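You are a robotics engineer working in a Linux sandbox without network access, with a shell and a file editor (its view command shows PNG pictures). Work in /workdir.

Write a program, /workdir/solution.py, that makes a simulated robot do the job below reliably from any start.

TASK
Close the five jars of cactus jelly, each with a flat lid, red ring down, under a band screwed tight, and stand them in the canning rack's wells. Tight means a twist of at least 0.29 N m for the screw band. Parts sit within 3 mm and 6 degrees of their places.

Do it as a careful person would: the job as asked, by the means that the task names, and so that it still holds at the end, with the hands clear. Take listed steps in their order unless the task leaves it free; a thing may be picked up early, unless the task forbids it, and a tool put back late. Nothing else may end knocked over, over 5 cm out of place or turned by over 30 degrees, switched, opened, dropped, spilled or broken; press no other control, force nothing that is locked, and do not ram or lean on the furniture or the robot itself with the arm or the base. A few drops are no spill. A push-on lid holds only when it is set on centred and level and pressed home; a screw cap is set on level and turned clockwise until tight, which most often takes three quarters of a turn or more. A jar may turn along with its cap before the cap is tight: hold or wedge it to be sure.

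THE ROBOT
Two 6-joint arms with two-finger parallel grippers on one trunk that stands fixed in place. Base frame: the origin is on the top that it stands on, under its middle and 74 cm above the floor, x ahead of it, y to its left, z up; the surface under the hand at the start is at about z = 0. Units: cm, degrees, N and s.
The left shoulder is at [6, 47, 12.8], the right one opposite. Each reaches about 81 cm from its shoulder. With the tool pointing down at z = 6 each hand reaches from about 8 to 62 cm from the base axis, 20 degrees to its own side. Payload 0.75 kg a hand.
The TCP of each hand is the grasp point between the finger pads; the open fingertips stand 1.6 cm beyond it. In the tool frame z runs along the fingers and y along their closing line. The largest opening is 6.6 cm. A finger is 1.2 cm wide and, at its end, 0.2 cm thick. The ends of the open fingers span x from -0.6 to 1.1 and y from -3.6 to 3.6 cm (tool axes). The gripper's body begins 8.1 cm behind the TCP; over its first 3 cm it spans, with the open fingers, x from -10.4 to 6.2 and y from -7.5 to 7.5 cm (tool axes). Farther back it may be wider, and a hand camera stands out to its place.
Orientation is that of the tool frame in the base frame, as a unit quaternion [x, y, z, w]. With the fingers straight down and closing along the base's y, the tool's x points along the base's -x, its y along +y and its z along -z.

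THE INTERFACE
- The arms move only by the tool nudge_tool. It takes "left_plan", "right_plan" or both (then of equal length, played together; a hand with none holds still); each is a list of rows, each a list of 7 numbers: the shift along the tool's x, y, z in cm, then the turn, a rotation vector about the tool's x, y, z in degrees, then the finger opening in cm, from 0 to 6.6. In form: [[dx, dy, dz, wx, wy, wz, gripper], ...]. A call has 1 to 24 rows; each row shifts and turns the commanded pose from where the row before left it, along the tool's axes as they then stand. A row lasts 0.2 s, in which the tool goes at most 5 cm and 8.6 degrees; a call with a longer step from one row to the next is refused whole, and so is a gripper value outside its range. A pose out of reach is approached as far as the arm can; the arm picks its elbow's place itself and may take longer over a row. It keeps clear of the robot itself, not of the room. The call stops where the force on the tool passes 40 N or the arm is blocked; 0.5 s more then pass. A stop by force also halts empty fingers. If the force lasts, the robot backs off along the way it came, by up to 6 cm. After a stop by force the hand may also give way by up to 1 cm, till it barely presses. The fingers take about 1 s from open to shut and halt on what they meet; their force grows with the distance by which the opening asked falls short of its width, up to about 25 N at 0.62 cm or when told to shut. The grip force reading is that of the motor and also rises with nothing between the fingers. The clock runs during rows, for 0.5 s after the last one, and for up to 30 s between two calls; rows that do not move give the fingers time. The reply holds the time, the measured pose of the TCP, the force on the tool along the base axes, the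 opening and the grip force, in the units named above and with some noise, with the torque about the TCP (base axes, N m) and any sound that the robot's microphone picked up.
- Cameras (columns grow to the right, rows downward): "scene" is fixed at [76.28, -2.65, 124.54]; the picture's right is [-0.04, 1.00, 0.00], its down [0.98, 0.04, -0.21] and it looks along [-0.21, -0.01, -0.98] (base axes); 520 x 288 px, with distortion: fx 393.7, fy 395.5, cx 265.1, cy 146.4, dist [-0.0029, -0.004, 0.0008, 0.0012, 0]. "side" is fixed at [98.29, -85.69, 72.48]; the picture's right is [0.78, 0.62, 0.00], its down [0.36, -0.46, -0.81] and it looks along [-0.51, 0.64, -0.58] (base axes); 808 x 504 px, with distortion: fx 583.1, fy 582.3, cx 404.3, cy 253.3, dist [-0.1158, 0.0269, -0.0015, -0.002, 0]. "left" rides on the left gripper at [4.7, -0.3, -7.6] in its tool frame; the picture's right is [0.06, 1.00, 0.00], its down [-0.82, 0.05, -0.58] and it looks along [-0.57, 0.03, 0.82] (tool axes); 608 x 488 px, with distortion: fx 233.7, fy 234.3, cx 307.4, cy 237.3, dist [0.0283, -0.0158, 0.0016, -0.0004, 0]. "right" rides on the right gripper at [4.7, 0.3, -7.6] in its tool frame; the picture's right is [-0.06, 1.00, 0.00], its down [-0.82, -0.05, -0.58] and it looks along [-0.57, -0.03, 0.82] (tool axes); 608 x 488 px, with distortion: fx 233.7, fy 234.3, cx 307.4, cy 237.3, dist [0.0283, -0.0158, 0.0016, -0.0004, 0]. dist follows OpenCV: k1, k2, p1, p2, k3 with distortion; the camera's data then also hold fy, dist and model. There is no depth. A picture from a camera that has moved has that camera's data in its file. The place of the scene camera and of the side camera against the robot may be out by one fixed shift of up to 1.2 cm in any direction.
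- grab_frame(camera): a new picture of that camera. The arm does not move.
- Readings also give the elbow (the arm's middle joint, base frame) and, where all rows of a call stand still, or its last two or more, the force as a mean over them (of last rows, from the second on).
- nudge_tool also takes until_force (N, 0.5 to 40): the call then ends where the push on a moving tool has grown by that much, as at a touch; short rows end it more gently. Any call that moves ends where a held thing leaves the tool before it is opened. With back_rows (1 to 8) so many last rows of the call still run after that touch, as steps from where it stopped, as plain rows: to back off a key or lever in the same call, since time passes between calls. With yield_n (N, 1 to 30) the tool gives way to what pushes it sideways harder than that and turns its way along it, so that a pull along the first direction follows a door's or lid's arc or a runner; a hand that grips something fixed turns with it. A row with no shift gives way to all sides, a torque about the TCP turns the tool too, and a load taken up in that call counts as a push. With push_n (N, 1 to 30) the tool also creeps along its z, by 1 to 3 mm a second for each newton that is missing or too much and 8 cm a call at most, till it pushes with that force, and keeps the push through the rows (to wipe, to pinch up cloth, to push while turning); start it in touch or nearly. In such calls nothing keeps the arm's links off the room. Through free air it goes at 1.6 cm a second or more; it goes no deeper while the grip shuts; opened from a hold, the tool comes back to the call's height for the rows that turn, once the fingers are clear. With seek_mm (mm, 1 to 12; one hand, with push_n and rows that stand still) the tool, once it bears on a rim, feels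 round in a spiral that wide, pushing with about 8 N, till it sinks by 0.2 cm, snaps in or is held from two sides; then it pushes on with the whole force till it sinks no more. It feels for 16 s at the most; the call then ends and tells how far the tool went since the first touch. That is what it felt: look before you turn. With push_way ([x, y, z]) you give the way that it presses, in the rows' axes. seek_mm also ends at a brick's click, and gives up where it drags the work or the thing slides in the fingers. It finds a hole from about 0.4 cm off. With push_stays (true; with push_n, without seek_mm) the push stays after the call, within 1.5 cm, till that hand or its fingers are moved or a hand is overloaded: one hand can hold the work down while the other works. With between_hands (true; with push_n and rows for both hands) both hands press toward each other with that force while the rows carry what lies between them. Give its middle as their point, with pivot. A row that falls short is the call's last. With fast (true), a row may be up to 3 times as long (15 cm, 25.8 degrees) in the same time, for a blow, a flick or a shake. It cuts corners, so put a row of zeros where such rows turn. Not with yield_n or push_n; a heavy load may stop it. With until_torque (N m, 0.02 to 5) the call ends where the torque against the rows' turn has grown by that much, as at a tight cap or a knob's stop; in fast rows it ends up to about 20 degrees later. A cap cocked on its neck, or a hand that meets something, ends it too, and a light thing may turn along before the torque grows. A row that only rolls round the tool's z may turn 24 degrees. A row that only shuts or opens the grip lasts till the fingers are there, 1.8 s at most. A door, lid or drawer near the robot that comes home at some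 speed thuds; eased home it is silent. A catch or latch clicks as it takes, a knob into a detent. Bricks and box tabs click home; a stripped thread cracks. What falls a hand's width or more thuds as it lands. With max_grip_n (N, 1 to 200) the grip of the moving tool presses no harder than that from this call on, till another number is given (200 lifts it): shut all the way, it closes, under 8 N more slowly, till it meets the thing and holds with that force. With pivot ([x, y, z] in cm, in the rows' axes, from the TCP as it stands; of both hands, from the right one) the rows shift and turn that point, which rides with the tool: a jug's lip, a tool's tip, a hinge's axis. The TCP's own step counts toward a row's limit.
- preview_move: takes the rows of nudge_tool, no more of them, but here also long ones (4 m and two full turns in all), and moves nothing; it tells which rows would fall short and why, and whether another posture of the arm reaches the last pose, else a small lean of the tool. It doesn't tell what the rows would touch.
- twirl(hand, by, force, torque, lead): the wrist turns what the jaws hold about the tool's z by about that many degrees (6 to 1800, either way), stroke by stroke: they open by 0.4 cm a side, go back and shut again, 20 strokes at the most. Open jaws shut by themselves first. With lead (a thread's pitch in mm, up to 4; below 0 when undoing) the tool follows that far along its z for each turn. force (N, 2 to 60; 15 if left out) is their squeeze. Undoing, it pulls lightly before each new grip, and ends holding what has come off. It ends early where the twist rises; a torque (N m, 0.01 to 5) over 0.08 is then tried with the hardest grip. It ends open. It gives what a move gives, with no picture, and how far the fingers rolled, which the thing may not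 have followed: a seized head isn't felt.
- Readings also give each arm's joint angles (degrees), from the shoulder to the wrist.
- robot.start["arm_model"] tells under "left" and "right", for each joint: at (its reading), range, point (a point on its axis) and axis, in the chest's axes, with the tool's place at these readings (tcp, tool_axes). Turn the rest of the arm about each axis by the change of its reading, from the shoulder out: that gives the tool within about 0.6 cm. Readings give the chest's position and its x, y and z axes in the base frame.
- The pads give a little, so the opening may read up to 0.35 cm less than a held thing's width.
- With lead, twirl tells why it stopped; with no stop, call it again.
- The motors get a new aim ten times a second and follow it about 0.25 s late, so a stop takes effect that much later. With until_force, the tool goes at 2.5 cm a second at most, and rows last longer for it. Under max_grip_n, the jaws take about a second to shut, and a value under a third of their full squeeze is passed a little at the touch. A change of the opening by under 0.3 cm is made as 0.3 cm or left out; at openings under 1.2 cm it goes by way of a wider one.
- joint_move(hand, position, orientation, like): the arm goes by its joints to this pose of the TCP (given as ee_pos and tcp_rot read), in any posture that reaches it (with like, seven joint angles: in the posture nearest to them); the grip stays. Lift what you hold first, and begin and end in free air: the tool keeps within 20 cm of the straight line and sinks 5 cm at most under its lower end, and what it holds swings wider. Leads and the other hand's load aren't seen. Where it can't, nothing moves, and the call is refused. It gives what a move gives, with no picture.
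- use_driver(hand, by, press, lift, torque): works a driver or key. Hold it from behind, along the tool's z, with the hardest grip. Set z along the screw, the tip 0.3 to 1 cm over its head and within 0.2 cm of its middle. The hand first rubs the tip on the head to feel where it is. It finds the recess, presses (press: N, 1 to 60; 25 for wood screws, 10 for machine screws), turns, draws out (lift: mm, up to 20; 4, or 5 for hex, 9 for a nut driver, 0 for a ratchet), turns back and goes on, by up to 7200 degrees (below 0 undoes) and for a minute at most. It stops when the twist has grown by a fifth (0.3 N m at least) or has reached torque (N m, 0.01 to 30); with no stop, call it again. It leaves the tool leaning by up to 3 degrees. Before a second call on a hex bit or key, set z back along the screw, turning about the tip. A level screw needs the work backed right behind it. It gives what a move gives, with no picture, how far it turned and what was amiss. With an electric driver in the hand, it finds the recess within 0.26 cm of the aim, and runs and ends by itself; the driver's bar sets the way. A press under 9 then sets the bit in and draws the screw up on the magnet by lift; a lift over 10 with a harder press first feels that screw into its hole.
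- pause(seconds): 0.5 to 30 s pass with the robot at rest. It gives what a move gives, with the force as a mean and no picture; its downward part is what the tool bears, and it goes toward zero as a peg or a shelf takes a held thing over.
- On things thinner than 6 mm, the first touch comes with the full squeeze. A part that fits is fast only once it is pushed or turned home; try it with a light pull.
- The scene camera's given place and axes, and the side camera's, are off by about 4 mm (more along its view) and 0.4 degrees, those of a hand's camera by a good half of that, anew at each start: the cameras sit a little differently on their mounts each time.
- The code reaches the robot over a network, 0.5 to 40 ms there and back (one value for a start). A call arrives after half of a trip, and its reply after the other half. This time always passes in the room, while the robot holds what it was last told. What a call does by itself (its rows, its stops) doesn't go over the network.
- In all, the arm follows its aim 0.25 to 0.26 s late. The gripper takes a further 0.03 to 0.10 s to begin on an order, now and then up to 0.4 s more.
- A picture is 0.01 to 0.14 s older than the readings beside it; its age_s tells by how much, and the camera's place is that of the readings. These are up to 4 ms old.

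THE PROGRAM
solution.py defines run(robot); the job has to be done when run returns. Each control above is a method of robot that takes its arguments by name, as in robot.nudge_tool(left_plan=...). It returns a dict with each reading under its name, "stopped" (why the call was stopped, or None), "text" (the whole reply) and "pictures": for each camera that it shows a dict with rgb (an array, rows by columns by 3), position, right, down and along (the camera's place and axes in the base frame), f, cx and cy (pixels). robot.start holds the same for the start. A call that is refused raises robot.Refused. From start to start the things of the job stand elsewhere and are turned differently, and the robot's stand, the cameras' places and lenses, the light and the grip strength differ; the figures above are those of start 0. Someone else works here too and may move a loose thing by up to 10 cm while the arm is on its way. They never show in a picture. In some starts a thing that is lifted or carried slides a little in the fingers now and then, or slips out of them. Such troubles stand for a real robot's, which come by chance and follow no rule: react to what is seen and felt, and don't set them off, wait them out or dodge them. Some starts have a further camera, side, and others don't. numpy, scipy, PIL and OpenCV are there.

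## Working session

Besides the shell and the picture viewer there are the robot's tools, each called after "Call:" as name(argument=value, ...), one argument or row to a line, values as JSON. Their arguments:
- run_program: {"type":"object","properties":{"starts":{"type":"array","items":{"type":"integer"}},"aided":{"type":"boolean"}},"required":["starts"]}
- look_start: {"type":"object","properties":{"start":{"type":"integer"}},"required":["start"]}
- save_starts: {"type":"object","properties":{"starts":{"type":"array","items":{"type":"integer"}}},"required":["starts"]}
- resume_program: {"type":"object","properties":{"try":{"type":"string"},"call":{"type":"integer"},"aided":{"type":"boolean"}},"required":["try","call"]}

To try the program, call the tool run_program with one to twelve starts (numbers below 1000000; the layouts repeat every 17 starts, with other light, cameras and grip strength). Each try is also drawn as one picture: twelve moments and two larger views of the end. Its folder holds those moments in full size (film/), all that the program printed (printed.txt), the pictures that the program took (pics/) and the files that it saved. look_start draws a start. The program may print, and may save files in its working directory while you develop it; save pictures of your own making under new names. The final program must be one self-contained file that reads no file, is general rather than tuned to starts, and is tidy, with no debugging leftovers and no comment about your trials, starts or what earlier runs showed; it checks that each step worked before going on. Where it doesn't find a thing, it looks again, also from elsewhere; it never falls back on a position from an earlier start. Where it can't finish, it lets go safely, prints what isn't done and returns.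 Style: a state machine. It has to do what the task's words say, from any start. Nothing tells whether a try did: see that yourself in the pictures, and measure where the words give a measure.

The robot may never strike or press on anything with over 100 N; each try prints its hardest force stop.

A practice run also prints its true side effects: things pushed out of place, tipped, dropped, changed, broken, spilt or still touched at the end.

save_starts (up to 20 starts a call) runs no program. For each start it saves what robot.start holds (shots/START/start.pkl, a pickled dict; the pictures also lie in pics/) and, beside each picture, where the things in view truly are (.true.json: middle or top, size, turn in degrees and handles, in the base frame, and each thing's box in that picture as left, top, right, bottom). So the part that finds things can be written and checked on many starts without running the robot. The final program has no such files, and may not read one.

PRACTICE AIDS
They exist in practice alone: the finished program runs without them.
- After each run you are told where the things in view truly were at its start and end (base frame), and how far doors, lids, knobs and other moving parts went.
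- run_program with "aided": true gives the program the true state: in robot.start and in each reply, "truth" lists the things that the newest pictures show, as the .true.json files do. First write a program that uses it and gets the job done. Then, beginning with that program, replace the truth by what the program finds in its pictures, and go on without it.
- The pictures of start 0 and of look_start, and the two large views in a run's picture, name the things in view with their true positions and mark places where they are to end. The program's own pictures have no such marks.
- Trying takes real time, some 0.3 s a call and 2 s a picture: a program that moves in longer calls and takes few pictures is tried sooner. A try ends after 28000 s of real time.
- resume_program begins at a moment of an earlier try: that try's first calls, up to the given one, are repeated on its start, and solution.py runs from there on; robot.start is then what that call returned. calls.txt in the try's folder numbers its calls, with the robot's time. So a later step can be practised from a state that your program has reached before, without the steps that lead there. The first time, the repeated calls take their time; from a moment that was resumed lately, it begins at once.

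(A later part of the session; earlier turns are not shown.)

Call:
run_program(
  starts=[221,222,223,225,226,227,228,230,231,232,235,236],
)

```text
start 221: the program ran to its end; ended at 1814 s after 1145 calls; force stops 0; side effects: none; picture: runs/095_start221/film.png
truly, at the start (base frame, cm): canning rack middle [45.5, -4.0, 1.9], turned 92.0 degrees; jelly jar middle [60.8, -47.2, 5.8], turned -63.0 degrees; flat lid middle [59.2, 17.0, 2.4], turned 89.0 degrees; jelly jar middle [55.9, -27.6, 5.8], turned 163.0 degrees; flat lid middle [59.3, 27.4, 2.4], turned 89.0 degrees; jelly jar middle [45.8, -31.3, 5.8], turned 0.0 degrees; flat lid middle [59.4, 37.8, 2.4], turned 89.0 degrees; jelly jar middle [32.1, -56.2, 3.4], turned 2.0 degrees; flat lid middle [59.5, 48.2, 2.4], turned 89.0 degrees; jelly jar middle [35.0, -34.8, 5.8], turned -8.0 degrees; flat lid middle [48.2, 22.3, 2.4], turned 89.0 degrees; screw band middle [37.2, 17.2, 1.8], turned 89.0 degrees; screw band middle [35.6, 28.2, 1.8], turned -80.0 degrees; screw band middle [37.4, 38.0, 1.8], turned 89.0 degrees; screw band middle [32.9, 51.1, 1.5], turned 91.0 degrees; screw band middle [48.5, 44.2, 1.8], turned 45.0 degrees
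truly, at the end (base frame, cm): canning rack middle [45.6, -4.0, 1.9], turned 92.0 degrees; jelly jar middle [42.7, 3.7, 5.6], turned -13.0 degrees; flat lid middle [52.2, 1.0, 10.4], turned 50.0 degrees; jelly jar middle [43.3, -11.9, 5.6], turned 134.0 degrees; flat lid middle [43.3, -12.0, 10.4], turned 1.0 degrees; jelly jar middle [52.2, 1.0, 5.6], turned 51.0 degrees; flat lid middle [42.8, 3.7, 10.4], turned 58.0 degrees; jelly jar middle [37.2, -4.4, 5.6], turned 162.0 degrees; flat lid middle [37.2, -4.4, 10.4], turned -7.0 degrees; jelly jar middle [52.5, -8.7, 5.6], turned 6.0 degrees; flat lid middle [52.4, -8.7, 10.4], turned 14.0 degrees; screw band middle [52.2, 1.0, 10.0], turned -23.0 degrees; screw band middle [52.5, -8.7, 10.0], turned 113.0 degrees; screw band middle [43.3, -11.9, 10.0], turned -98.0 degrees; screw band middle [37.2, -4.4, 10.0], turned -105.0 degrees; screw band middle [42.7, 3.7, 10.0], turned -84.0 degrees
225 Band 1 has taken a twist of 0.38 N m.
333 Trouble: the lid is not where it was
444 Band 2 has taken a twist of 0.44 N m.
635 Band 3 has taken a twist of 0.43 N m.
729 Trouble: stopped in row 5 (right hand): the held thing left the tool
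877 Band 4 has taken a twist of 0.41 N m.
1102 Band 5 has taken a twist of 0.39 N m.
1145 All jars stand closed in the rack.

start 222: the program ran to its end; ended at 1832 s after 1162 calls; force stops 0; side effects: none; picture: runs/095_start222/film.png
truly, at the start (base frame, cm): canning rack middle [51.0, -10.0, 1.9], turned 90.0 degrees; jelly jar middle [47.8, -53.2, 5.8], turned 123.0 degrees; flat lid middle [63.2, 10.9, 2.4], turned 89.0 degrees; jelly jar middle [63.3, -47.1, 5.8], turned 151.0 degrees; flat lid middle [63.4, 21.3, 2.4], turned 89.0 degrees; jelly jar middle [51.7, -39.6, 5.8], turned 93.0 degrees; flat lid middle [63.6, 31.7, 2.4], turned 89.0 degrees; jelly jar middle [37.9, -53.9, 5.8], turned -5.0 degrees; flat lid middle [63.8, 42.1, 2.4], turned 89.0 degrees; jelly jar middle [36.1, -38.5, 5.8], turned 103.0 degrees; flat lid middle [52.3, 16.4, 2.4], turned 89.0 degrees; screw band middle [39.3, 8.8, 1.8], turned 162.0 degrees; screw band middle [36.3, 21.0, 1.8], turned -144.0 degrees; screw band middle [41.6, 32.2, 1.8], turned 89.0 degrees; screw band middle [42.0, 47.5, 1.7], turned -160.0 degrees; screw band middle [52.7, 37.2, 1.8], turned 89.0 degrees
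truly, at the end (base frame, cm): canning rack middle [51.0, -10.0, 1.9], turned 90.0 degrees; jelly jar middle [48.4, -2.1, 5.6], turned 80.0 degrees; flat lid middle [57.8, -15.0, 10.4], turned 11.0 degrees; jelly jar middle [48.5, -17.9, 5.6], turned 101.0 degrees; flat lid middle [48.5, -18.0, 10.4], turned -28.0 degrees; jelly jar middle [57.9, -5.2, 5.6], turned 36.0 degrees; flat lid middle [42.6, -10.2, 10.4], turned -5.0 degrees; jelly jar middle [42.6, -10.1, 5.6], turned -23.0 degrees; flat lid middle [48.3, -2.2, 10.4], turned -30.0 degrees; jelly jar middle [57.9, -15.0, 5.6], turned 41.0 degrees; flat lid middle [57.9, -5.2, 10.4], turned -2.0 degrees; screw band middle [57.9, -15.0, 10.0], turned -9.0 degrees; screw band middle [57.9, -5.2, 10.0], turned 40.0 degrees; screw band middle [48.5, -17.9, 10.0], turned -130.0 degrees; screw band middle [48.4, -2.1, 10.0], turned -17.0 degrees; screw band middle [42.6, -10.1, 10.0], turned -101.0 degrees
224 Band 1 has taken a twist of 0.39 N m.
456 Band 2 has taken a twist of 0.39 N m.
682 Band 3 has taken a twist of 0.38 N m.
929 Band 4 has taken a twist of 0.38 N m.
1119 Band 5 has taken a twist of 0.42 N m.
1162 All jars stand closed in the rack.

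start 223: the program ran to its end; ended at 1690 s after 1116 calls; force stops 0; side effects: none; picture: runs/095_start223/film.png
truly, at the start (base frame, cm): canning rack middle [55.5, -9.0, 1.9], turned 93.0 degrees; jelly jar middle [68.1, -48.8, 5.8], turned -105.0 degrees; flat lid middle [65.7, 12.2, 2.4], turned 93.0 degrees; jelly jar middle [58.4, -34.9, 5.8], turned 167.0 degrees; flat lid middle [65.2, 22.6, 2.4], turned 93.0 degrees; jelly jar middle [40.2, -53.3, 5.8], turned 61.0 degrees; flat lid middle [64.7, 33.0, 2.4], turned 93.0 degrees; jelly jar middle [39.1, -41.6, 5.8], turned -70.0 degrees; flat lid middle [64.2, 43.4, 2.4], turned 93.0 degrees; jelly jar middle [46.8, -31.1, 5.8], turned -178.0 degrees; flat lid middle [54.5, 16.9, 2.4], turned 93.0 degrees; screw band middle [43.7, 11.2, 1.8], turned 93.0 degrees; screw band middle [43.0, 26.4, 1.8], turned 92.0 degrees; screw band middle [52.9, 26.5, 1.8], turned -67.0 degrees; screw band middle [39.0, 43.7, 1.8], turned -158.0 degrees; screw band middle [53.5, 37.7, 1.8], turned 93.0 degrees
truly, at the end (base frame, cm): canning rack middle [55.5, -9.0, 1.9], turned 93.0 degrees; jelly jar middle [47.2, -9.6, 5.6], turned -140.0 degrees; flat lid middle [62.5, -13.4, 10.4], turned 23.0 degrees; jelly jar middle [62.5, -13.3, 5.6], turned 131.0 degrees; flat lid middle [53.3, -17.0, 10.4], turned 4.0 degrees; jelly jar middle [52.6, -1.3, 5.6], turned 44.0 degrees; flat lid middle [47.2, -9.5, 10.4], turned -34.0 degrees; jelly jar middle [53.3, -17.0, 5.6], turned -110.0 degrees; flat lid middle [52.7, -1.3, 10.4], turned -10.0 degrees; jelly jar middle [62.1, -3.8, 5.6], turned 148.0 degrees; flat lid middle [62.1, -3.8, 10.4], turned -10.0 degrees; screw band middle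 [53.3, -17.0, 10.0], turned -91.0 degrees; screw band middle [62.1, -3.8, 10.0], turned -120.0 degrees; screw band middle [62.5, -13.3, 10.0], turned 104.0 degrees; screw band middle [52.6, -1.3, 10.0], turned 0.0 degrees; screw band middle [47.2, -9.6, 10.0], turned -133.0 degrees
239 Band 1 has taken a twist of 0.38 N m.
469 Band 2 has taken a twist of 0.46 N m.
685 Band 3 has taken a twist of 0.42 N m.
881 Band 4 has taken a twist of 0.44 N m.
1078 Band 5 has taken a twist of 0.44 N m.
1116 All jars stand closed in the rack.

start 225: the program ran to its end; ended at 1164 s after 788 calls; force stops 0; side effects: none; picture: runs/095_start225/film.png
truly, at the start (base frame, cm): canning rack middle [48.2, -8.7, 1.9], turned 89.0 degrees; jelly jar middle [50.2, -28.9, 5.8], turned -85.0 degrees; flat lid middle [62.1, 10.4, 2.4], turned 88.0 degrees; jelly jar middle [43.3, -47.5, 5.8], turned -151.0 degrees; flat lid middle [62.5, 20.8, 2.4], turned 88.0 degrees; jelly jar middle [67.0, -29.1, 5.8], turned -114.0 degrees; flat lid middle [63.0, 31.2, 2.4], turned 88.0 degrees; jelly jar middle [64.4, -62.8, 3.4], turned 6.0 degrees; flat lid middle [63.4, 41.6, 2.4], turned 88.0 degrees; jelly jar middle [40.5, -29.8, 5.8], turned -89.0 degrees; flat lid middle [51.3, 16.1, 2.4], turned 88.0 degrees; screw band middle [40.1, 11.4, 1.8], turned 88.0 degrees; screw band middle [42.7, 20.8, 1.8], turned 170.0 degrees; screw band middle [41.0, 32.1, 1.8], turned 88.0 degrees; screw band middle [38.7, 43.8, 1.8], turned -144.0 degrees; screw band middle [52.4, 47.4, 1.6], turned -34.0 degrees
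truly, at the end (base frame, cm): canning rack middle [48.2, -8.7, 1.9], turned 89.0 degrees; jelly jar middle [45.7, -16.6, 5.6], turned -143.0 degrees; flat lid middle [54.8, -13.5, 10.4], turned 27.0 degrees; jelly jar middle [43.3, -47.5, 5.8], turned -151.0 degrees; flat lid middle [45.7, -16.6, 10.4], turned -12.0 degrees; jelly jar middle [38.9, 10.8, 5.8], turned -69.0 degrees; flat lid middle [63.0, 31.2, 2.4], turned 88.0 degrees; jelly jar middle [64.4, -62.8, 3.4], turned 6.0 degrees; flat lid middle [63.5, 41.6, 2.4], turned 88.0 degrees; jelly jar middle [54.8, -13.5, 5.6], turned -157.0 degrees; flat lid middle [46.7, 35.9, 1.2], turned 135.0 degrees; screw band middle [45.7, -16.6, 10.0], turned -92.0 degrees; screw band middle [54.8, -13.5, 10.0], turned 17.0 degrees; screw band middle [40.9, 32.0, 1.8], turned 88.0 degrees; screw band middle [38.7, 43.8, 1.8], turned -144.0 degrees; screw band middle [52.5, 47.4, 1.6], turned -34.0 degrees
282 Band 1 has taken a twist of 0.40 N m.
514 Band 2 has taken a twist of 0.39 N m.
646 Trouble: stopped in row 1 (left hand): the held thing left the tool
664 Trouble: the fingers have missed the lid
683 Trouble: the fingers have missed the lid
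700 Trouble: the fingers have missed the lid
714 Trouble: stopped in row 4 (left hand): the held thing left the tool
734 Trouble: the fingers have missed the lid
749 Trouble: the fingers have missed the lid
768 Trouble: the fingers have missed the lid
786 Trouble: the fingers have missed the lid
788 Not done: 3 of the jars do not stand closed in the rack.

start 226: the program ran to its end; ended at 1731 s after 1104 calls; force stops 0; side effects: none; picture: runs/095_start226/film.png
truly, at the start (base frame, cm): canning rack middle [48.9, -11.1, 1.9], turned 87.0 degrees; jelly jar middle [49.4, -53.8, 5.8], turned -8.0 degrees; flat lid middle [64.0, 13.1, 2.4], turned 92.0 degrees; jelly jar middle [60.7, -30.5, 5.8], turned 121.0 degrees; flat lid middle [63.6, 23.5, 2.4], turned 92.0 degrees; jelly jar middle [60.8, -51.4, 5.8], turned 140.0 degrees; flat lid middle [63.3, 33.9, 2.4], turned 92.0 degrees; jelly jar middle [39.4, -52.1, 5.8], turned -86.0 degrees; flat lid middle [63.0, 44.3, 2.4], turned 92.0 degrees; jelly jar middle [42.0, -37.1, 5.8], turned 132.0 degrees; flat lid middle [52.8, 17.9, 2.4], turned 92.0 degrees; screw band middle [39.4, 10.7, 1.8], turned -171.0 degrees; screw band middle [35.4, 22.6, 1.7], turned -179.0 degrees; screw band middle [41.3, 33.2, 1.8], turned 92.0 degrees; screw band middle [36.4, 45.8, 1.6], turned -128.0 degrees; screw band middle [52.9, 37.8, 1.8], turned 75.0 degrees
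truly, at the end (base frame, cm): canning rack middle [48.9, -11.1, 1.9], turned 87.0 degrees; jelly jar middle [40.7, 10.1, 5.8], turned 41.0 degrees; flat lid middle [55.4, -16.3, 10.4], turned -1.0 degrees; jelly jar middle [34.4, 0.2, 3.4], turned 39.0 degrees; flat lid middle [46.0, -19.0, 10.4], turned -1.0 degrees; jelly jar middle [55.7, -6.6, 5.6], turned 155.0 degrees; flat lid middle [55.7, -6.5, 10.4], turned -6.0 degrees; jelly jar middle [46.0, -18.9, 5.6], turned -100.0 degrees; flat lid middle [63.0, 44.3, 2.4], turned 92.0 degrees; jelly jar middle [55.5, -16.3, 5.6], turned 77.0 degrees; flat lid middle [40.2, 43.4, 1.2], turned 129.0 degrees; screw band middle [46.0, -18.9, 10.0], turned 24.0 degrees; screw band middle [55.5, -16.3, 10.0], turned 2.0 degrees; screw band middle [55.7, -6.6, 10.0], turned -90.0 degrees; screw band middle [36.4, 45.9, 1.6], turned -128.0 degrees; screw band middle [53.2, 37.7, 1.8], turned 74.0 degrees
110 Trouble: stopped in row 15 (right hand): the held thing left the tool
135 Trouble: the fingers had no room round the lying jar
312 Band 1 has taken a twist of 0.41 N m.
557 Band 2 has taken a twist of 0.40 N m.
816 Band 3 has taken a twist of 0.40 N m.
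953 Trouble: the fingers have missed the lid
991 Trouble: stopped in row 4 (left hand): the held thing left the tool
1013 Trouble: the fingers have missed the lid
1028 Trouble: the fingers have missed the lid
1043 Trouble: the fingers have missed the lid
1058 Trouble: the fingers have missed the lid
1071 Trouble: stopped in row 1 (left hand): the held thing left the tool
1087 Trouble: the fingers have missed the lid
1102 Trouble: the fingers have missed the lid
1104 Not done: 2 of the jars do not stand closed in the rack.

start 227: the program ran to its end; ended at 1746 s after 1144 calls; force stops 0; side effects: none; picture: runs/095_start227/film.png
truly, at the start (base frame, cm): canning rack middle [50.8, -7.8, 1.9], turned 179.0 degrees; jelly jar middle [68.5, -52.8, 5.8], turned 59.0 degrees; flat lid middle [61.9, 13.1, 2.4], turned 90.0 degrees; jelly jar middle [62.6, -38.1, 5.8], turned -23.0 degrees; flat lid middle [62.0, 23.5, 2.4], turned 90.0 degrees; jelly jar middle [53.5, -42.6, 5.8], turned 92.0 degrees; flat lid middle [62.0, 33.9, 2.4], turned 90.0 degrees; jelly jar middle [40.4, -45.8, 5.8], turned 34.0 degrees; flat lid middle [62.0, 44.3, 2.4], turned 90.0 degrees; jelly jar middle [53.4, -53.4, 5.8], turned -39.0 degrees; flat lid middle [50.9, 18.3, 2.4], turned 90.0 degrees; screw band middle [39.9, 13.1, 1.8], turned 90.0 degrees; screw band middle [36.5, 24.0, 1.8], turned -25.0 degrees; screw band middle [48.9, 28.8, 1.8], turned 3.0 degrees; screw band middle [34.3, 44.5, 1.8], turned -87.0 degrees; screw band middle [45.5, 44.3, 1.8], turned 130.0 degrees
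truly, at the end (base frame, cm): canning rack middle [50.8, -7.8, 1.9], turned 179.0 degrees; jelly jar middle [46.1, -0.9, 5.6], turned 48.0 degrees; flat lid middle [50.6, -16.2, 10.4], turned 0.0 degrees; jelly jar middle [50.6, -16.2, 5.6], turned -63.0 degrees; flat lid middle [43.0, -10.4, 10.4], turned 46.0 degrees; jelly jar middle [58.8, -10.4, 5.6], turned 100.0 degrees; flat lid middle [55.9, -1.1, 10.4], turned 23.0 degrees; jelly jar middle [42.9, -10.4, 5.6], turned 55.0 degrees; flat lid middle [46.0, -0.9, 10.4], turned -13.0 degrees; jelly jar middle [56.0, -1.2, 5.6], turned -23.0 degrees; flat lid middle [58.8, -10.4, 10.4], turned 6.0 degrees; screw band middle [42.9, -10.4, 10.0], turned -19.0 degrees; screw band middle [58.8, -10.4, 10.0], turned 160.0 degrees; screw band middle [50.6, -16.2, 10.0], turned 173.0 degrees; screw band middle [56.0, -1.2, 10.0], turned 106.0 degrees; screw band middle [46.1, -0.9, 10.0], turned -61.0 degrees
225 Band 1 has taken a twist of 0.42 N m.
460 Band 2 has taken a twist of 0.43 N m.
703 Band 3 has taken a twist of 0.42 N m.
903 Band 4 has taken a twist of 0.40 N m.
1102 Band 5 has taken a twist of 0.41 N m.
1144 All jars stand closed in the rack.

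start 228: the program ran to its end; ended at 1885 s after 1220 calls; force stops 0; side effects: none; picture: runs/095_start228/film.png
truly, at the start (base frame, cm): canning rack middle [49.3, -11.5, 1.9], turned 84.0 degrees; jelly jar middle [52.9, -35.5, 5.8], turned 135.0 degrees; flat lid middle [62.4, 11.2, 2.4], turned 88.0 degrees; jelly jar middle [67.9, -33.0, 5.8], turned -100.0 degrees; flat lid middle [62.7, 21.6, 2.4], turned 88.0 degrees; jelly jar middle [51.3, -53.7, 5.8], turned 16.0 degrees; flat lid middle [63.0, 32.0, 2.4], turned 88.0 degrees; jelly jar middle [42.1, -47.2, 5.8], turned 172.0 degrees; flat lid middle [63.3, 42.4, 2.4], turned 88.0 degrees; jelly jar middle [28.3, -37.9, 3.4], turned 91.0 degrees; flat lid middle [51.6, 16.7, 2.4], turned 88.0 degrees; screw band middle [39.5, 34.6, 1.8], turned 151.0 degrees; screw band middle [40.3, 13.5, 1.8], turned 47.0 degrees; screw band middle [50.6, 26.4, 1.8], turned 11.0 degrees; screw band middle [51.4, 47.2, 1.8], turned -169.0 degrees; screw band middle [52.2, 37.5, 1.8], turned 88.0 degrees
truly, at the end (base frame, cm): canning rack middle [49.3, -11.6, 1.9], turned 84.0 degrees; jelly jar middle [55.6, -17.1, 5.6], turned 80.0 degrees; flat lid middle [46.0, -19.0, 10.4], turned -25.0 degrees; jelly jar middle [46.0, -19.1, 5.6], turned -168.0 degrees; flat lid middle [56.7, -7.5, 10.4], turned -3.0 degrees; jelly jar middle [41.0, -10.8, 5.6], turned 54.0 degrees; flat lid middle [41.0, -10.8, 10.4], turned 45.0 degrees; jelly jar middle [56.7, -7.5, 5.6], turned 145.0 degrees; flat lid middle [47.7, -3.4, 10.4], turned -33.0 degrees; jelly jar middle [47.7, -3.4, 5.6], turned -178.0 degrees; flat lid middle [55.6, -17.1, 10.4], turned -6.0 degrees; screw band middle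 [56.7, -7.5, 10.0], turned -42.0 degrees; screw band middle [55.6, -17.1, 10.0], turned -135.0 degrees; screw band middle [46.0, -19.1, 10.0], turned 153.0 degrees; screw band middle [47.7, -3.4, 10.0], turned -31.0 degrees; screw band middle [41.0, -10.8, 10.0], turned -57.0 degrees
222 Band 1 has taken a twist of 0.41 N m.
460 Band 2 has taken a twist of 0.35 N m.
691 Band 3 has taken a twist of 0.44 N m.
927 Band 4 has taken a twist of 0.42 N m.
1177 Band 5 has taken a twist of 0.38 N m.
1220 All jars stand closed in the rack.

start 230: the program ran to its end; ended at 2188 s after 1426 calls; force stops 0; side effects: none; picture: runs/095_start230/film.png
truly, at the start (base frame, cm): canning rack middle [44.7, -3.4, 1.9], turned 91.0 degrees; jelly jar middle [58.0, -49.3, 5.8], turned -140.0 degrees; flat lid middle [57.7, 17.5, 2.4], turned 88.0 degrees; jelly jar middle [60.8, -32.0, 5.8], turned -30.0 degrees; flat lid middle [58.0, 27.9, 2.4], turned 88.0 degrees; jelly jar middle [32.1, -32.5, 5.8], turned -136.0 degrees; flat lid middle [58.3, 38.3, 2.4], turned 88.0 degrees; jelly jar middle [47.2, -44.8, 5.8], turned 37.0 degrees; flat lid middle [58.6, 48.7, 2.4], turned 88.0 degrees; jelly jar middle [42.5, -24.7, 5.8], turned 4.0 degrees; flat lid middle [46.9, 23.0, 2.4], turned 88.0 degrees; screw band middle [35.8, 18.1, 1.8], turned 88.0 degrees; screw band middle [30.3, 27.6, 1.8], turned -171.0 degrees; screw band middle [48.7, 32.6, 1.8], turned -115.0 degrees; screw band middle [30.9, 51.9, 1.5], turned 7.0 degrees; screw band middle [46.2, 49.7, 1.8], turned -10.0 degrees
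truly, at the end (base frame, cm): canning rack middle [44.7, -3.4, 1.9], turned 91.0 degrees; jelly jar middle [36.6, -3.6, 5.6], turned -135.0 degrees; flat lid middle [51.5, -8.0, 10.4], turned 44.0 degrees; jelly jar middle [42.3, -11.3, 5.6], turned -62.0 degrees; flat lid middle [42.3, -11.2, 10.4], turned -21.0 degrees; jelly jar middle [51.6, -8.0, 5.6], turned -147.0 degrees; flat lid middle [42.2, 4.4, 10.4], turned 32.0 degrees; jelly jar middle [42.1, 4.4, 5.6], turned 74.0 degrees; flat lid middle [36.5, -3.6, 10.4], turned -11.0 degrees; jelly jar middle [51.3, 1.8, 5.6], turned 31.0 degrees; flat lid middle [51.3, 1.8, 10.4], turned 1.0 degrees; screw band middle [51.6, -8.0, 10.0], turned -30.0 degrees; screw band middle [51.3, 1.8, 10.0], turned 28.0 degrees; screw band middle [42.3, -11.3, 10.0], turned 44.0 degrees; screw band middle [36.6, -3.6, 10.0], turned 163.0 degrees; screw band middle [42.1, 4.4, 10.0], turned -177.0 degrees
288 Band 1 has taken a twist of 0.33 N m.
408 Trouble: the band is not where it was
541 Band 2 has taken a twist of 0.37 N m.
723 Trouble: the jar is not where it was
875 Band 3 has taken a twist of 0.33 N m.
1147 Trouble: stopped in row 5 (left hand): the held thing left the tool
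1168 Band 4 has taken a twist of 0.38 N m.
1380 Band 5 has taken a twist of 0.36 N m.
1426 All jars stand closed in the rack.

start 231: the program ran to its end; ended at 2199 s after 1312 calls; force stops 0; side effects: none; picture: runs/095_start231/film.png
truly, at the start (base frame, cm): canning rack middle [54.2, -10.1, 1.9], turned -92.0 degrees; jelly jar middle [51.4, -40.3, 5.8], turned -9.0 degrees; flat lid middle [62.5, 12.6, 2.4], turned 89.0 degrees; jelly jar middle [66.1, -33.6, 5.8], turned -104.0 degrees; flat lid middle [62.7, 23.0, 2.4], turned 89.0 degrees; jelly jar middle [50.6, -28.2, 5.8], turned -177.0 degrees; flat lid middle [62.8, 33.4, 2.4], turned 89.0 degrees; jelly jar middle [48.5, -52.7, 5.8], turned -41.0 degrees; flat lid middle [63.0, 43.8, 2.4], turned 89.0 degrees; jelly jar middle [39.7, -29.9, 5.8], turned 45.0 degrees; flat lid middle [51.6, 18.0, 2.4], turned 89.0 degrees; screw band middle [40.5, 12.9, 1.8], turned 89.0 degrees; screw band middle [37.3, 22.1, 1.8], turned -100.0 degrees; screw band middle [51.7, 30.5, 1.8], turned 68.0 degrees; screw band middle [37.9, 46.8, 1.7], turned 27.0 degrees; screw band middle [53.0, 42.6, 1.8], turned -62.0 degrees
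truly, at the end (base frame, cm): canning rack middle [54.2, -10.1, 1.9], turned -92.0 degrees; jelly jar middle [45.1, 3.6, 5.1], turned -56.0 degrees; flat lid middle [56.6, -18.1, 10.4], turned 7.0 degrees; jelly jar middle [47.4, -14.7, 5.6], turned -130.0 degrees; flat lid middle [47.4, -14.7, 10.4], turned 12.0 degrees; jelly jar middle [62.4, -10.6, 5.6], turned 108.0 degrees; flat lid middle [45.4, -0.6, 7.4], turned -21.0 degrees; jelly jar middle [48.5, -52.7, 5.8], turned -41.0 degrees; flat lid middle [63.0, 43.8, 2.4], turned 89.0 degrees; jelly jar middle [56.6, -18.1, 5.6], turned -15.0 degrees; flat lid middle [62.5, -10.6, 10.4], turned 1.0 degrees; screw band middle [56.6, -18.1, 10.0], turned -64.0 degrees; screw band middle [62.4, -10.6, 10.0], turned 84.0 degrees; screw band middle [47.4, -14.7, 10.0], turned -115.0 degrees; screw band middle [37.8, 46.9, 1.7], turned 27.0 degrees; screw band middle [45.3, -0.2, 7.2], turned 47.0 degrees
219 Band 1 has taken a twist of 0.44 N m.
449 Band 2 has taken a twist of 0.44 N m.
693 Band 3 has taken a twist of 0.45 N m.
917 Band 4 has taken a twist of 0.42 N m.
936 Trouble: stopped in row 8 (left hand): the held thing left the tool
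1013 Trouble: stopped in row 5 (left hand): the held thing left the tool
1054 Trouble: the jar in work is not seen
1098 Trouble: the jar in work is not found
1143 Trouble: the jar in work is not found
1186 Trouble: the jar in work is not found
1231 Trouble: the jar in work is not found
1278 Trouble: the jar in work is not found
1312 Not done: 2 of the jars do not stand closed in the rack.

start 232: the program ran to its end; ended at 1919 s after 1179 calls; force stops 0; side effects: none; picture: runs/095_start232/film.png
truly, at the start (base frame, cm): canning rack middle [53.7, -10.9, 1.9], turned 87.0 degrees; jelly jar middle [64.4, -48.0, 5.8], turned 137.0 degrees; flat lid middle [65.1, 10.1, 2.4], turned 91.0 degrees; jelly jar middle [59.3, -36.6, 5.8], turned 138.0 degrees; flat lid middle [65.0, 20.5, 2.4], turned 91.0 degrees; jelly jar middle [51.9, -53.3, 5.8], turned -60.0 degrees; flat lid middle [64.9, 30.9, 2.4], turned 91.0 degrees; jelly jar middle [27.3, -53.0, 3.4], turned 97.0 degrees; flat lid middle [64.7, 41.3, 2.4], turned 91.0 degrees; jelly jar middle [41.9, -37.3, 5.8], turned 129.0 degrees; flat lid middle [54.0, 15.2, 2.4], turned 91.0 degrees; screw band middle [43.1, 9.8, 1.8], turned 91.0 degrees; screw band middle [43.0, 20.2, 1.8], turned 91.0 degrees; screw band middle [42.9, 30.6, 1.8], turned 91.0 degrees; screw band middle [39.1, 45.8, 1.5], turned -143.0 degrees; screw band middle [52.1, 43.3, 1.8], turned -2.0 degrees
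truly, at the end (base frame, cm): canning rack middle [53.6, -10.9, 1.9], turned 87.0 degrees; jelly jar middle [50.7, -18.7, 5.6], turned 50.0 degrees; flat lid middle [51.4, -3.0, 10.4], turned -20.0 degrees; jelly jar middle [60.4, -6.4, 5.6], turned 114.0 degrees; flat lid middle [59.9, -16.2, 10.4], turned -42.0 degrees; jelly jar middle [45.3, -10.4, 5.6], turned -132.0 degrees; flat lid middle [50.7, -18.8, 10.4], turned -103.0 degrees; jelly jar middle [51.3, -3.1, 5.6], turned -156.0 degrees; flat lid middle [45.3, -10.5, 10.4], turned -86.0 degrees; jelly jar middle [59.9, -16.2, 5.6], turned 49.0 degrees; flat lid middle [60.4, -6.5, 10.4], turned -1.0 degrees; screw band middle [59.9, -16.2, 10.0], turned -104.0 degrees; screw band middle [60.4, -6.4, 10.0], turned -95.0 degrees; screw band middle [50.7, -18.7, 10.0], turned 173.0 degrees; screw band middle [51.3, -3.1, 10.0], turned -18.0 degrees; screw band middle [45.3, -10.4, 10.0], turned 90.0 degrees
232 Band 1 has taken a twist of 0.43 N m.
247 Trouble: the closed jar is not where it was
436 Band 2 has taken a twist of 0.40 N m.
449 Trouble: the closed jar is not where it was
673 Band 3 has taken a twist of 0.38 N m.
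873 Band 4 has taken a twist of 0.42 N m.
969 Trouble: the jar is not where it was
1125 Band 5 has taken a twist of 0.38 N m.
1179 All jars stand closed in the rack.

start 235: the program ran to its end; ended at 1750 s after 1147 calls; force stops 0; side effects: none; picture: runs/095_start235/film.png
truly, at the start (base frame, cm): canning rack middle [52.3, -9.3, 1.9], turned 90.0 degrees; jelly jar middle [66.2, -43.1, 5.8], turned 3.0 degrees; flat lid middle [65.0, 10.9, 2.4], turned 93.0 degrees; jelly jar middle [38.0, -39.9, 5.8], turned 80.0 degrees; flat lid middle [64.5, 21.3, 2.4], turned 93.0 degrees; jelly jar middle [62.5, -32.6, 5.8], turned -13.0 degrees; flat lid middle [63.9, 31.7, 2.4], turned 93.0 degrees; jelly jar middle [46.1, -50.8, 5.8], turned -35.0 degrees; flat lid middle [63.4, 42.1, 2.4], turned 93.0 degrees; jelly jar middle [50.7, -29.7, 5.8], turned 139.0 degrees; flat lid middle [53.8, 15.5, 2.4], turned 93.0 degrees; screw band middle [43.0, 9.8, 1.8], turned 93.0 degrees; screw band middle [42.5, 20.2, 1.8], turned 93.0 degrees; screw band middle [38.8, 31.3, 1.8], turned -64.0 degrees; screw band middle [39.7, 46.2, 1.6], turned 138.0 degrees; screw band middle [53.9, 41.8, 1.8], turned -169.0 degrees
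truly, at the end (base frame, cm): canning rack middle [48.4, -9.5, 1.9], turned 90.0 degrees; jelly jar middle [55.0, -4.6, 5.6], turned 12.0 degrees; flat lid middle [45.8, -1.7, 10.4], turned 38.0 degrees; jelly jar middle [40.1, -9.6, 5.6], turned 49.0 degrees; flat lid middle [45.8, -17.5, 10.4], turned -20.0 degrees; jelly jar middle [45.9, -17.5, 5.6], turned -79.0 degrees; flat lid middle [40.2, -9.6, 10.4], turned 2.0 degrees; jelly jar middle [45.8, -1.7, 5.6], turned -31.0 degrees; flat lid middle [55.1, -4.6, 10.4], turned 12.0 degrees; jelly jar middle [55.1, -14.2, 5.6], turned 47.0 degrees; flat lid middle [55.1, -14.1, 10.4], turned -30.0 degrees; screw band middle [45.9, -17.5, 10.0], turned -92.0 degrees; screw band middle [55.1, -14.2, 10.0], turned -124.0 degrees; screw band middle [40.1, -9.6, 10.0], turned 124.0 degrees; screw band middle [45.8, -1.7, 10.0], turned -42.0 degrees; screw band middle [55.0, -4.6, 10.0], turned 13.0 degrees
242 Band 1 has taken a twist of 0.45 N m.
480 Band 2 has taken a twist of 0.44 N m.
719 Band 3 has taken a twist of 0.46 N m.
914 Band 4 has taken a twist of 0.38 N m.
1109 Band 5 has taken a twist of 0.44 N m.
1147 All jars stand closed in the rack.

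start 236: the program ran to its end; ended at 420 s after 229 calls; force stops 0; side effects: none; picture: runs/095_start236/film.png
truly, at the start (base frame, cm): canning rack middle [47.9, -4.5, 1.9], turned 91.0 degrees; jelly jar middle [31.8, -34.9, 5.8], turned 115.0 degrees; flat lid middle [60.5, 16.0, 2.4], turned 92.0 degrees; jelly jar middle [47.0, -23.3, 5.8], turned -22.0 degrees; flat lid middle [60.1, 26.4, 2.4], turned 92.0 degrees; jelly jar middle [56.6, -48.6, 5.8], turned -134.0 degrees; flat lid middle [59.6, 36.8, 2.4], turned 92.0 degrees; jelly jar middle [44.9, -58.4, 3.4], turned -177.0 degrees; flat lid middle [59.2, 47.2, 2.4], turned 92.0 degrees; jelly jar middle [33.1, -58.5, 3.4], turned 1.0 degrees; flat lid middle [49.3, 20.7, 2.4], turned 92.0 degrees; screw band middle [38.5, 15.0, 1.8], turned 92.0 degrees; screw band middle [38.1, 25.4, 1.8], turned 92.0 degrees; screw band middle [37.8, 38.3, 1.8], turned 86.0 degrees; screw band middle [30.8, 51.1, 1.4], turned -2.0 degrees; screw band middle [41.9, 49.5, 1.8], turned 66.0 degrees
truly, at the end (base frame, cm): canning rack middle [47.9, -4.3, 1.9], turned 91.0 degrees; jelly jar middle [31.8, -34.9, 5.8], turned 115.0 degrees; flat lid middle [60.5, 16.0, 2.4], turned 92.0 degrees; jelly jar middle [47.8, -18.9, 5.4], turned -16.0 degrees; flat lid middle [60.1, 26.4, 2.4], turned 92.0 degrees; jelly jar middle [56.6, -48.6, 5.8], turned -134.0 degrees; flat lid middle [59.6, 36.8, 2.4], turned 92.0 degrees; jelly jar middle [44.9, -58.4, 3.4], turned -177.0 degrees; flat lid middle [59.2, 47.2, 2.4], turned 92.0 degrees; jelly jar middle [33.1, -58.5, 3.4], turned 1.0 degrees; flat lid middle [46.7, 29.6, 1.2], turned 93.0 degrees; screw band middle [48.8, 39.2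, 1.8], turned 128.0 degrees; screw band middle [38.1, 25.4, 1.8], turned 92.0 degrees; screw band middle [37.8, 38.3, 1.8], turned 86.0 degrees; screw band middle [30.8, 51.1, 1.4], turned -2.0 degrees; screw band middle [41.9, 49.5, 1.8], turned 66.0 degrees
110 Trouble: stopped in row 1 (right hand): the held thing left the tool
134 Trouble: the jar in work is not seen
152 Trouble: the jar in work is not seen
160 Trouble: the jar in work is not seen
182 Trouble: the jar in work is not seen
192 Trouble: the jar in work is not seen
208 Trouble: the jar in work is not seen
222 Trouble: the jar in work is not seen
228 Trouble: the jar in work is not seen
229 Not done: 5 of the jars do not stand closed in the rack.
```

```bash
cd /workdir && cp -r src old/src_095 && cp solution.py w/dev_095.py && sed -n 1,215p src/f_job.py
```

```text
# ---------------------------------------------------------------- the job

JAR_HEIGHT, CLOSED_HEIGHT = BULK["jar"][1], BULK["closed jar"][1]
LID_RISE = 0.19  # a seated lid's top above the rim
BAND_RISE = 1.3  # a band's top above the rim, when it is well round the lid and not yet on the thread
JAR_WEIGHT, LID_SQUEEZE, SWIVEL_SQUEEZE = 4.0, 9.0, 7.0  # N
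KINDS = ("jar", "lid", "band")  # in the order in which they are put together
TIGHT, MOST_STROKES = 0.29, 12  # N m, and tries to reach it
MOST_TROUBLES, MOST_SETBACKS = 40, 8  # in all, and without any progress between them
# How far from its top a jar is gripped: standing open, standing closed, lying by the neck, lying by the body.
NECK_GRIP, BAND_GRIP, MOUTH_GRIP, BODY_GRIP = 0.75, 1.7, 1.7, 4.5
ROLL_BY, DRAW_BY = 2.5, 3.6  # a lying jar that has no room round it, and a rack that is out of reach
RAISED_PITCH = 42.0  # of a hand that has raised a lying jar
ROOT_PITCHES, YAWS = (32.0, 44.0, 54.0, 62.0, 70.0, 75.0), (0, 10, -10, 20, -20, 30, -30)
# Views for calibration: ahead, aside, distance, pitch, roll and yaw.
VIEWS = [(-6, -6, 28, 0, 0, 0), (-4, 6, 26, 0, 60, 0), (0, 0, 24, 5, 130, 0), (0, -3, 24, 10, 60, 0), (8, 0, 26, 30, 0, 0),
         (0, -3, 24, 15, -60, 0), (-2, 2, 24, 5, -130, 0), (-3, -2, 22, 22, -55, 35), (-2, -3, 22, 28, 0, -30)]
# Where missing parts are looked for, from the middle of the mat or the board: ahead, and outward.
SEARCH = [(-3, 0), (-22, 14), (-24, -3), (-6, 20), (10, 20), (8, -9), (8, 9), (-12, -9), (0, -22), (-12, -24)]


class Grip:
    """Where a point of the tool goes, counted from the top of a part, and how the tool is turned.

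    Its stops are the places that it passes there: how far ahead, and how far up."""

    def __init__(self, point, offset, r, stops=((0.0, 0.0), (0.0, 3.0)), up=UP):
        self.point, self.offset, self.r = point, offset, r
        self.ahead = unit(cross(r[:, 1], up))
        self.stops = [offset + ahead * self.ahead + rise * up for ahead, rise in stops]


def lid_grips(yaw, normal, height):
    """A lid is wider than the fingertips open, so they come down beyond its middle and draw back round it."""
    for off, pitch in itertools.product((0, 20, -20, 40, -40), (40, 32, 46, 22)):
        tilt = swing(UP, normal)
        r = tilt @ attitude(yaw + off, pitch)
        depth = np.clip(height - 3.3 * abs(r[2, 1]) + 0.05, 0.3, 1.25)
        beyond_middle = max((depth - 0.1) * np.tan((pitch + 11.3) * RADIAN) + 0.15, 0.8 + 0.55 * (depth - 0.3))
        yield Grip(HEEL, tilt @ (beyond_middle * heading(yaw + off) - depth * UP), r, ((0.0, 0.0), (1.7, 0.0), (1.7, 3.0)))


def band_grips(yaw, normal):
    """A band is pinched by its wall."""
    for off, pitch, side in itertools.product((0, 25, -25, 50, -50), (15, 3, 27), (1, -1)):
        r = swing(UP, normal) @ attitude(yaw + off, pitch)
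        yield Grip(PAD, -side * 3.25 * r[:, 1] - (0.55 - 0.5 * np.sin(pitch * RADIAN)) * normal, r)


def neck_grips(yaw, pitch):
    return [Grip(WAIST, -NECK_GRIP * UP, attitude(yaw + off, pitch), ((0.0, 0.0), (0.0, 3.2))) for off in YAWS]


def mouth_grips(jar):
    """The fingers come down before the mouth of a lying jar, as low as they can, and slide onto the neck."""
    for bank, pitch in itertools.product((0, 3, -3, 7, -7, 13, -13, 19, -19), (8, 0, 16)):
        r = turn(jar.normal, bank) @ attitude(bearing(jar.normal), pitch)
        low = min(3.3 * abs(r[2, 1]) - 0.7, 0.0)
        yield Grip(WAIST, -MOUTH_GRIP * jar.normal, r, ((2.1, 4.2), (2.1, 1.9), (2.1, low), (0.0, low), (0.0, 0.0)))


def raisings(jar, grip, goal, last_yaw):
    """Ways to stand a lying jar up, as places of its neck and attitudes: round its foot, off the table, and round to a goal."""
    yaw, across, swivel = bearing(jar.normal), grip.r[:, 1], angle_between(grip.r[:, 2], -jar.normal) - RAISED_PITCH
    edge, nearest = jar.foot + 0.6 * jar.normal + 3.39 * cross(across, jar.normal), wrap(last_yaw - yaw)
    arc = [edge + turn(across, -swivel * k / 3) @ (jar.centre + grip.offset - edge) for k in (1, 2, 3)]
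    for by, share in itertools.product((nearest, nearest - np.copysign(360, nearest)), (0, 0.2, 0.4)):
        places = [at_height(arc[-1], jar.centre[2] + 7.6), *np.linspace(at_height(arc[-1], goal[2]), goal, 4)]
        turns = [attitude(yaw + by * part, RAISED_PITCH) for part in np.linspace(share, 1, 5)]
        yield [(at, grip.r) for at in arc] + list(zip(places, turns))


def body_grips(jar):
    """The fingers come down behind the foot of a lying jar and slide along its body as low as they can.

    Their leading edges lean over the jar, and so roll it into the middle."""
    for bank, pitch in itertools.product((0, 4, -4, 8, -8, 13, -13), (-10, -3, 5)):
        r, up = (turn(jar.normal, bank) @ v for v in (attitude(bearing(jar.normal), pitch), UP))
        tips = (box((TIP_FRONT, TIP_BACK), (-3.4, 3.4), (TIP_Z, TIP_Z), 7) - BLADE) @ r.T
        low, end = (0.25 - BULK["jar"][0] - tips[:, 2].min()) / up[2], BODY_GRIP - BULK[jar.kind][1] - 2.0 - (tips @ jar.normal).max()
        stops = ((end, 6.6), (end, 2.6), (end, low), (0.45 * end, low), (0.0, low), (0.0, low / 3))
        yield Grip(BLADE, -BODY_GRIP * jar.normal, r, stops, up)


def rolling_pushes(jar, way, yaw):
    """The shut fingertips come down beside a lying jar, above its axis, and roll it this way."""
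    for along, off, pitch in itertools.product((0, 2, -2, 3.5, -3.5), (0, 45, -45, 90, -90), (8, 25)):
        grip = Grip(PAD, jar.middle - jar.centre + along * jar.normal + 1.2 * UP, attitude(yaw + off, pitch))
        grip.stops = [grip.offset + aside * way + up * UP for aside, up in ((-4.9, 4.0), (-4.9, 0.0), (ROLL_BY - 3.6, 0.0), (-2.5, 4.0))]
        yield grip


def root_grips(yaw, pitch, up=UP, stops=((0.0, 0.0), (0.0, 4.6))):
    """A closed jar is wider than the fingertips open, so they come down beyond it and their roots take its band."""
    return [Grip(ROOT, -BAND_GRIP * up, swing(UP, up) @ attitude(yaw + off, pitch), stops, up) for off in YAWS]


def ring_hooks(way, yaw):
    """The shut fingertips dip into a ring of the rack and draw it this way."""
    for pitch, off in itertools.product((20, 32, 44), (0, 30, -30)):
        grip = Grip(PAD - 1.4 * UP, 0 * UP, attitude(yaw + off, pitch))
        grip.stops = [ahead * way + up * UP for ahead, up in ((1, 5), (1, 0), (DRAW_BY + 3.8, 0), (DRAW_BY + 2, 0), (DRAW_BY + 2, 5))]
        yield grip


def crowding(gap):
    """The cost of having no more room than this."""
    return np.exp(-1.5 * np.maximum(gap, -5.0))


def cost(moves):
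    return sum(move[0] for move in moves)


def twist_of(readings):
    """The twist that a band has taken, by the greatest of these readings."""
    return sum(sorted(readings)[-4:]) / 4


def levelled(r, held):
    """The tool's axes, turned so that what it holds is level."""
    return swing(r @ held.normal, UP) @ r


def seen_well(part, quality=0.4):
    return part.quality > quality and part.shown > 0.3


class Work(Part):
    """The jar that is being closed: the kind of part that is uppermost on it, and how far its band has been turned."""
    lost = False  # DEV

    def __init__(self, centre):
        super().__init__("jar", centre)
        self.top, self.strokes, self.twists = "jar", 0, []
        self.tight = self.lost = self.wedged = False

    @property
    def closed(self):
        return Part("closed jar", self.centre + (CLOSED_HEIGHT - JAR_HEIGHT) * self.normal, self.normal)


class Job:
    """The states of the job. Each does one step, checks it, and gives the state that comes next."""

    def __init__(self, robot):
        self.link, self.room = Link(robot), Room()
        self.arms = self.left, self.right = [Arm(self.link, hand, self.room) for hand in ("left", "right")]
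        self.room.fit(Shot(robot.start["pictures"]["scene"]), [arm.shoulder for arm in self.arms])
        self.busy = self.left  # the arm that worked last
        self.station = None  # the spot of the mat where the jars are closed
        self.work = None
        self.stowed = {}  # the closed jars, by their wells
        self.tried = []  # the ways to the rack that have been begun with the jar in work
        self.feel = Feel()
        self.troubles = self.setbacks = self.slack_bands = 0

    def run(self, state):
        while state:
            checkpoint(self, state)  # DEV
            try:
                state = state()
            except Trouble as trouble:
                state = self.recover(trouble)

    @property
    def change(self):
        """A step that has failed is tried again from another side."""
        return (0, 0, 12, -12, 22, -22)[self.setbacks % 6]

    # ------------------------------------------------------------ looking

    def make_way_for(self, arm):
        """One arm works at a time; the other waits on its own side."""
        (self.left if arm is self.right else self.right).park()
        self.busy = arm
        return arm

    def scene(self):
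        return Shot(self.link.call("grab_frame", camera="scene")["pictures"]["scene"])

    def domain(self, arm):
        """The fixture that an arm takes its parts from, and their kinds."""
        return (self.room.mat, ("lid", "band")) if arm is self.left else (self.room.board, ("jar",))

    def loose(self, kind):
        return [part for part in self.room.of_kind(kind) if part is not self.work]

    def missing(self, kind):
        """How many parts of a kind must be lying loose without being known."""
        used = self.work is not None and KINDS.index(kind) <= KINDS.index(self.work.top)
        held = kind != "jar" and self.left.held is not None and self.left.held.kind == kind
        lying = len(self.loose("lying jar")) if kind == "jar" else 0
        return WELLS - len(self.stowed) - used - held - lying - len(self.loose(kind))

    def notice(self, shot, kinds):
        """Takes note of the loose parts that a picture shows near by. One too many is one that has been moved."""
        self.room.hide_card(shot)
        taken = [jar for jar in (self.work, *self.stowed.values()) if jar]
        found = [part for part in parts_in(shot, kinds, USUAL_TOP[kinds[0]] - 0.5) if part.shown > 0.55
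                 and size(part.centre - shot.origin) < 40 and all(apart(part.centre, jar.centre) > 6 for jar in taken)
                 and (part.kind != "jar" or abs(part.foot[2] - self.room.floor(part.foot)) < 1.5)]
        new = [part for part in found if all(apart(part.centre, known.centre) > 3.5 for known in self.loose(part.kind))]
        for part in found:
            self.room.learn(part)
        for part in new:
            tell(self, "new", part)  # DEV
            unseen = [known for known in self.loose(part.kind) if known not in found and apart(known.centre, part.centre) < 12]
            if unseen and self.missing(part.kind) < 0:
                self.room.forget(min(unseen, key=lambda known: apart(known.centre, part.centre)))
        if "jar" in kinds and self.missing("jar") > 0:
            for jar in self.lying_in(shot, "lying jar", taken):
                tell(self, "new", jar)  # DEV
```

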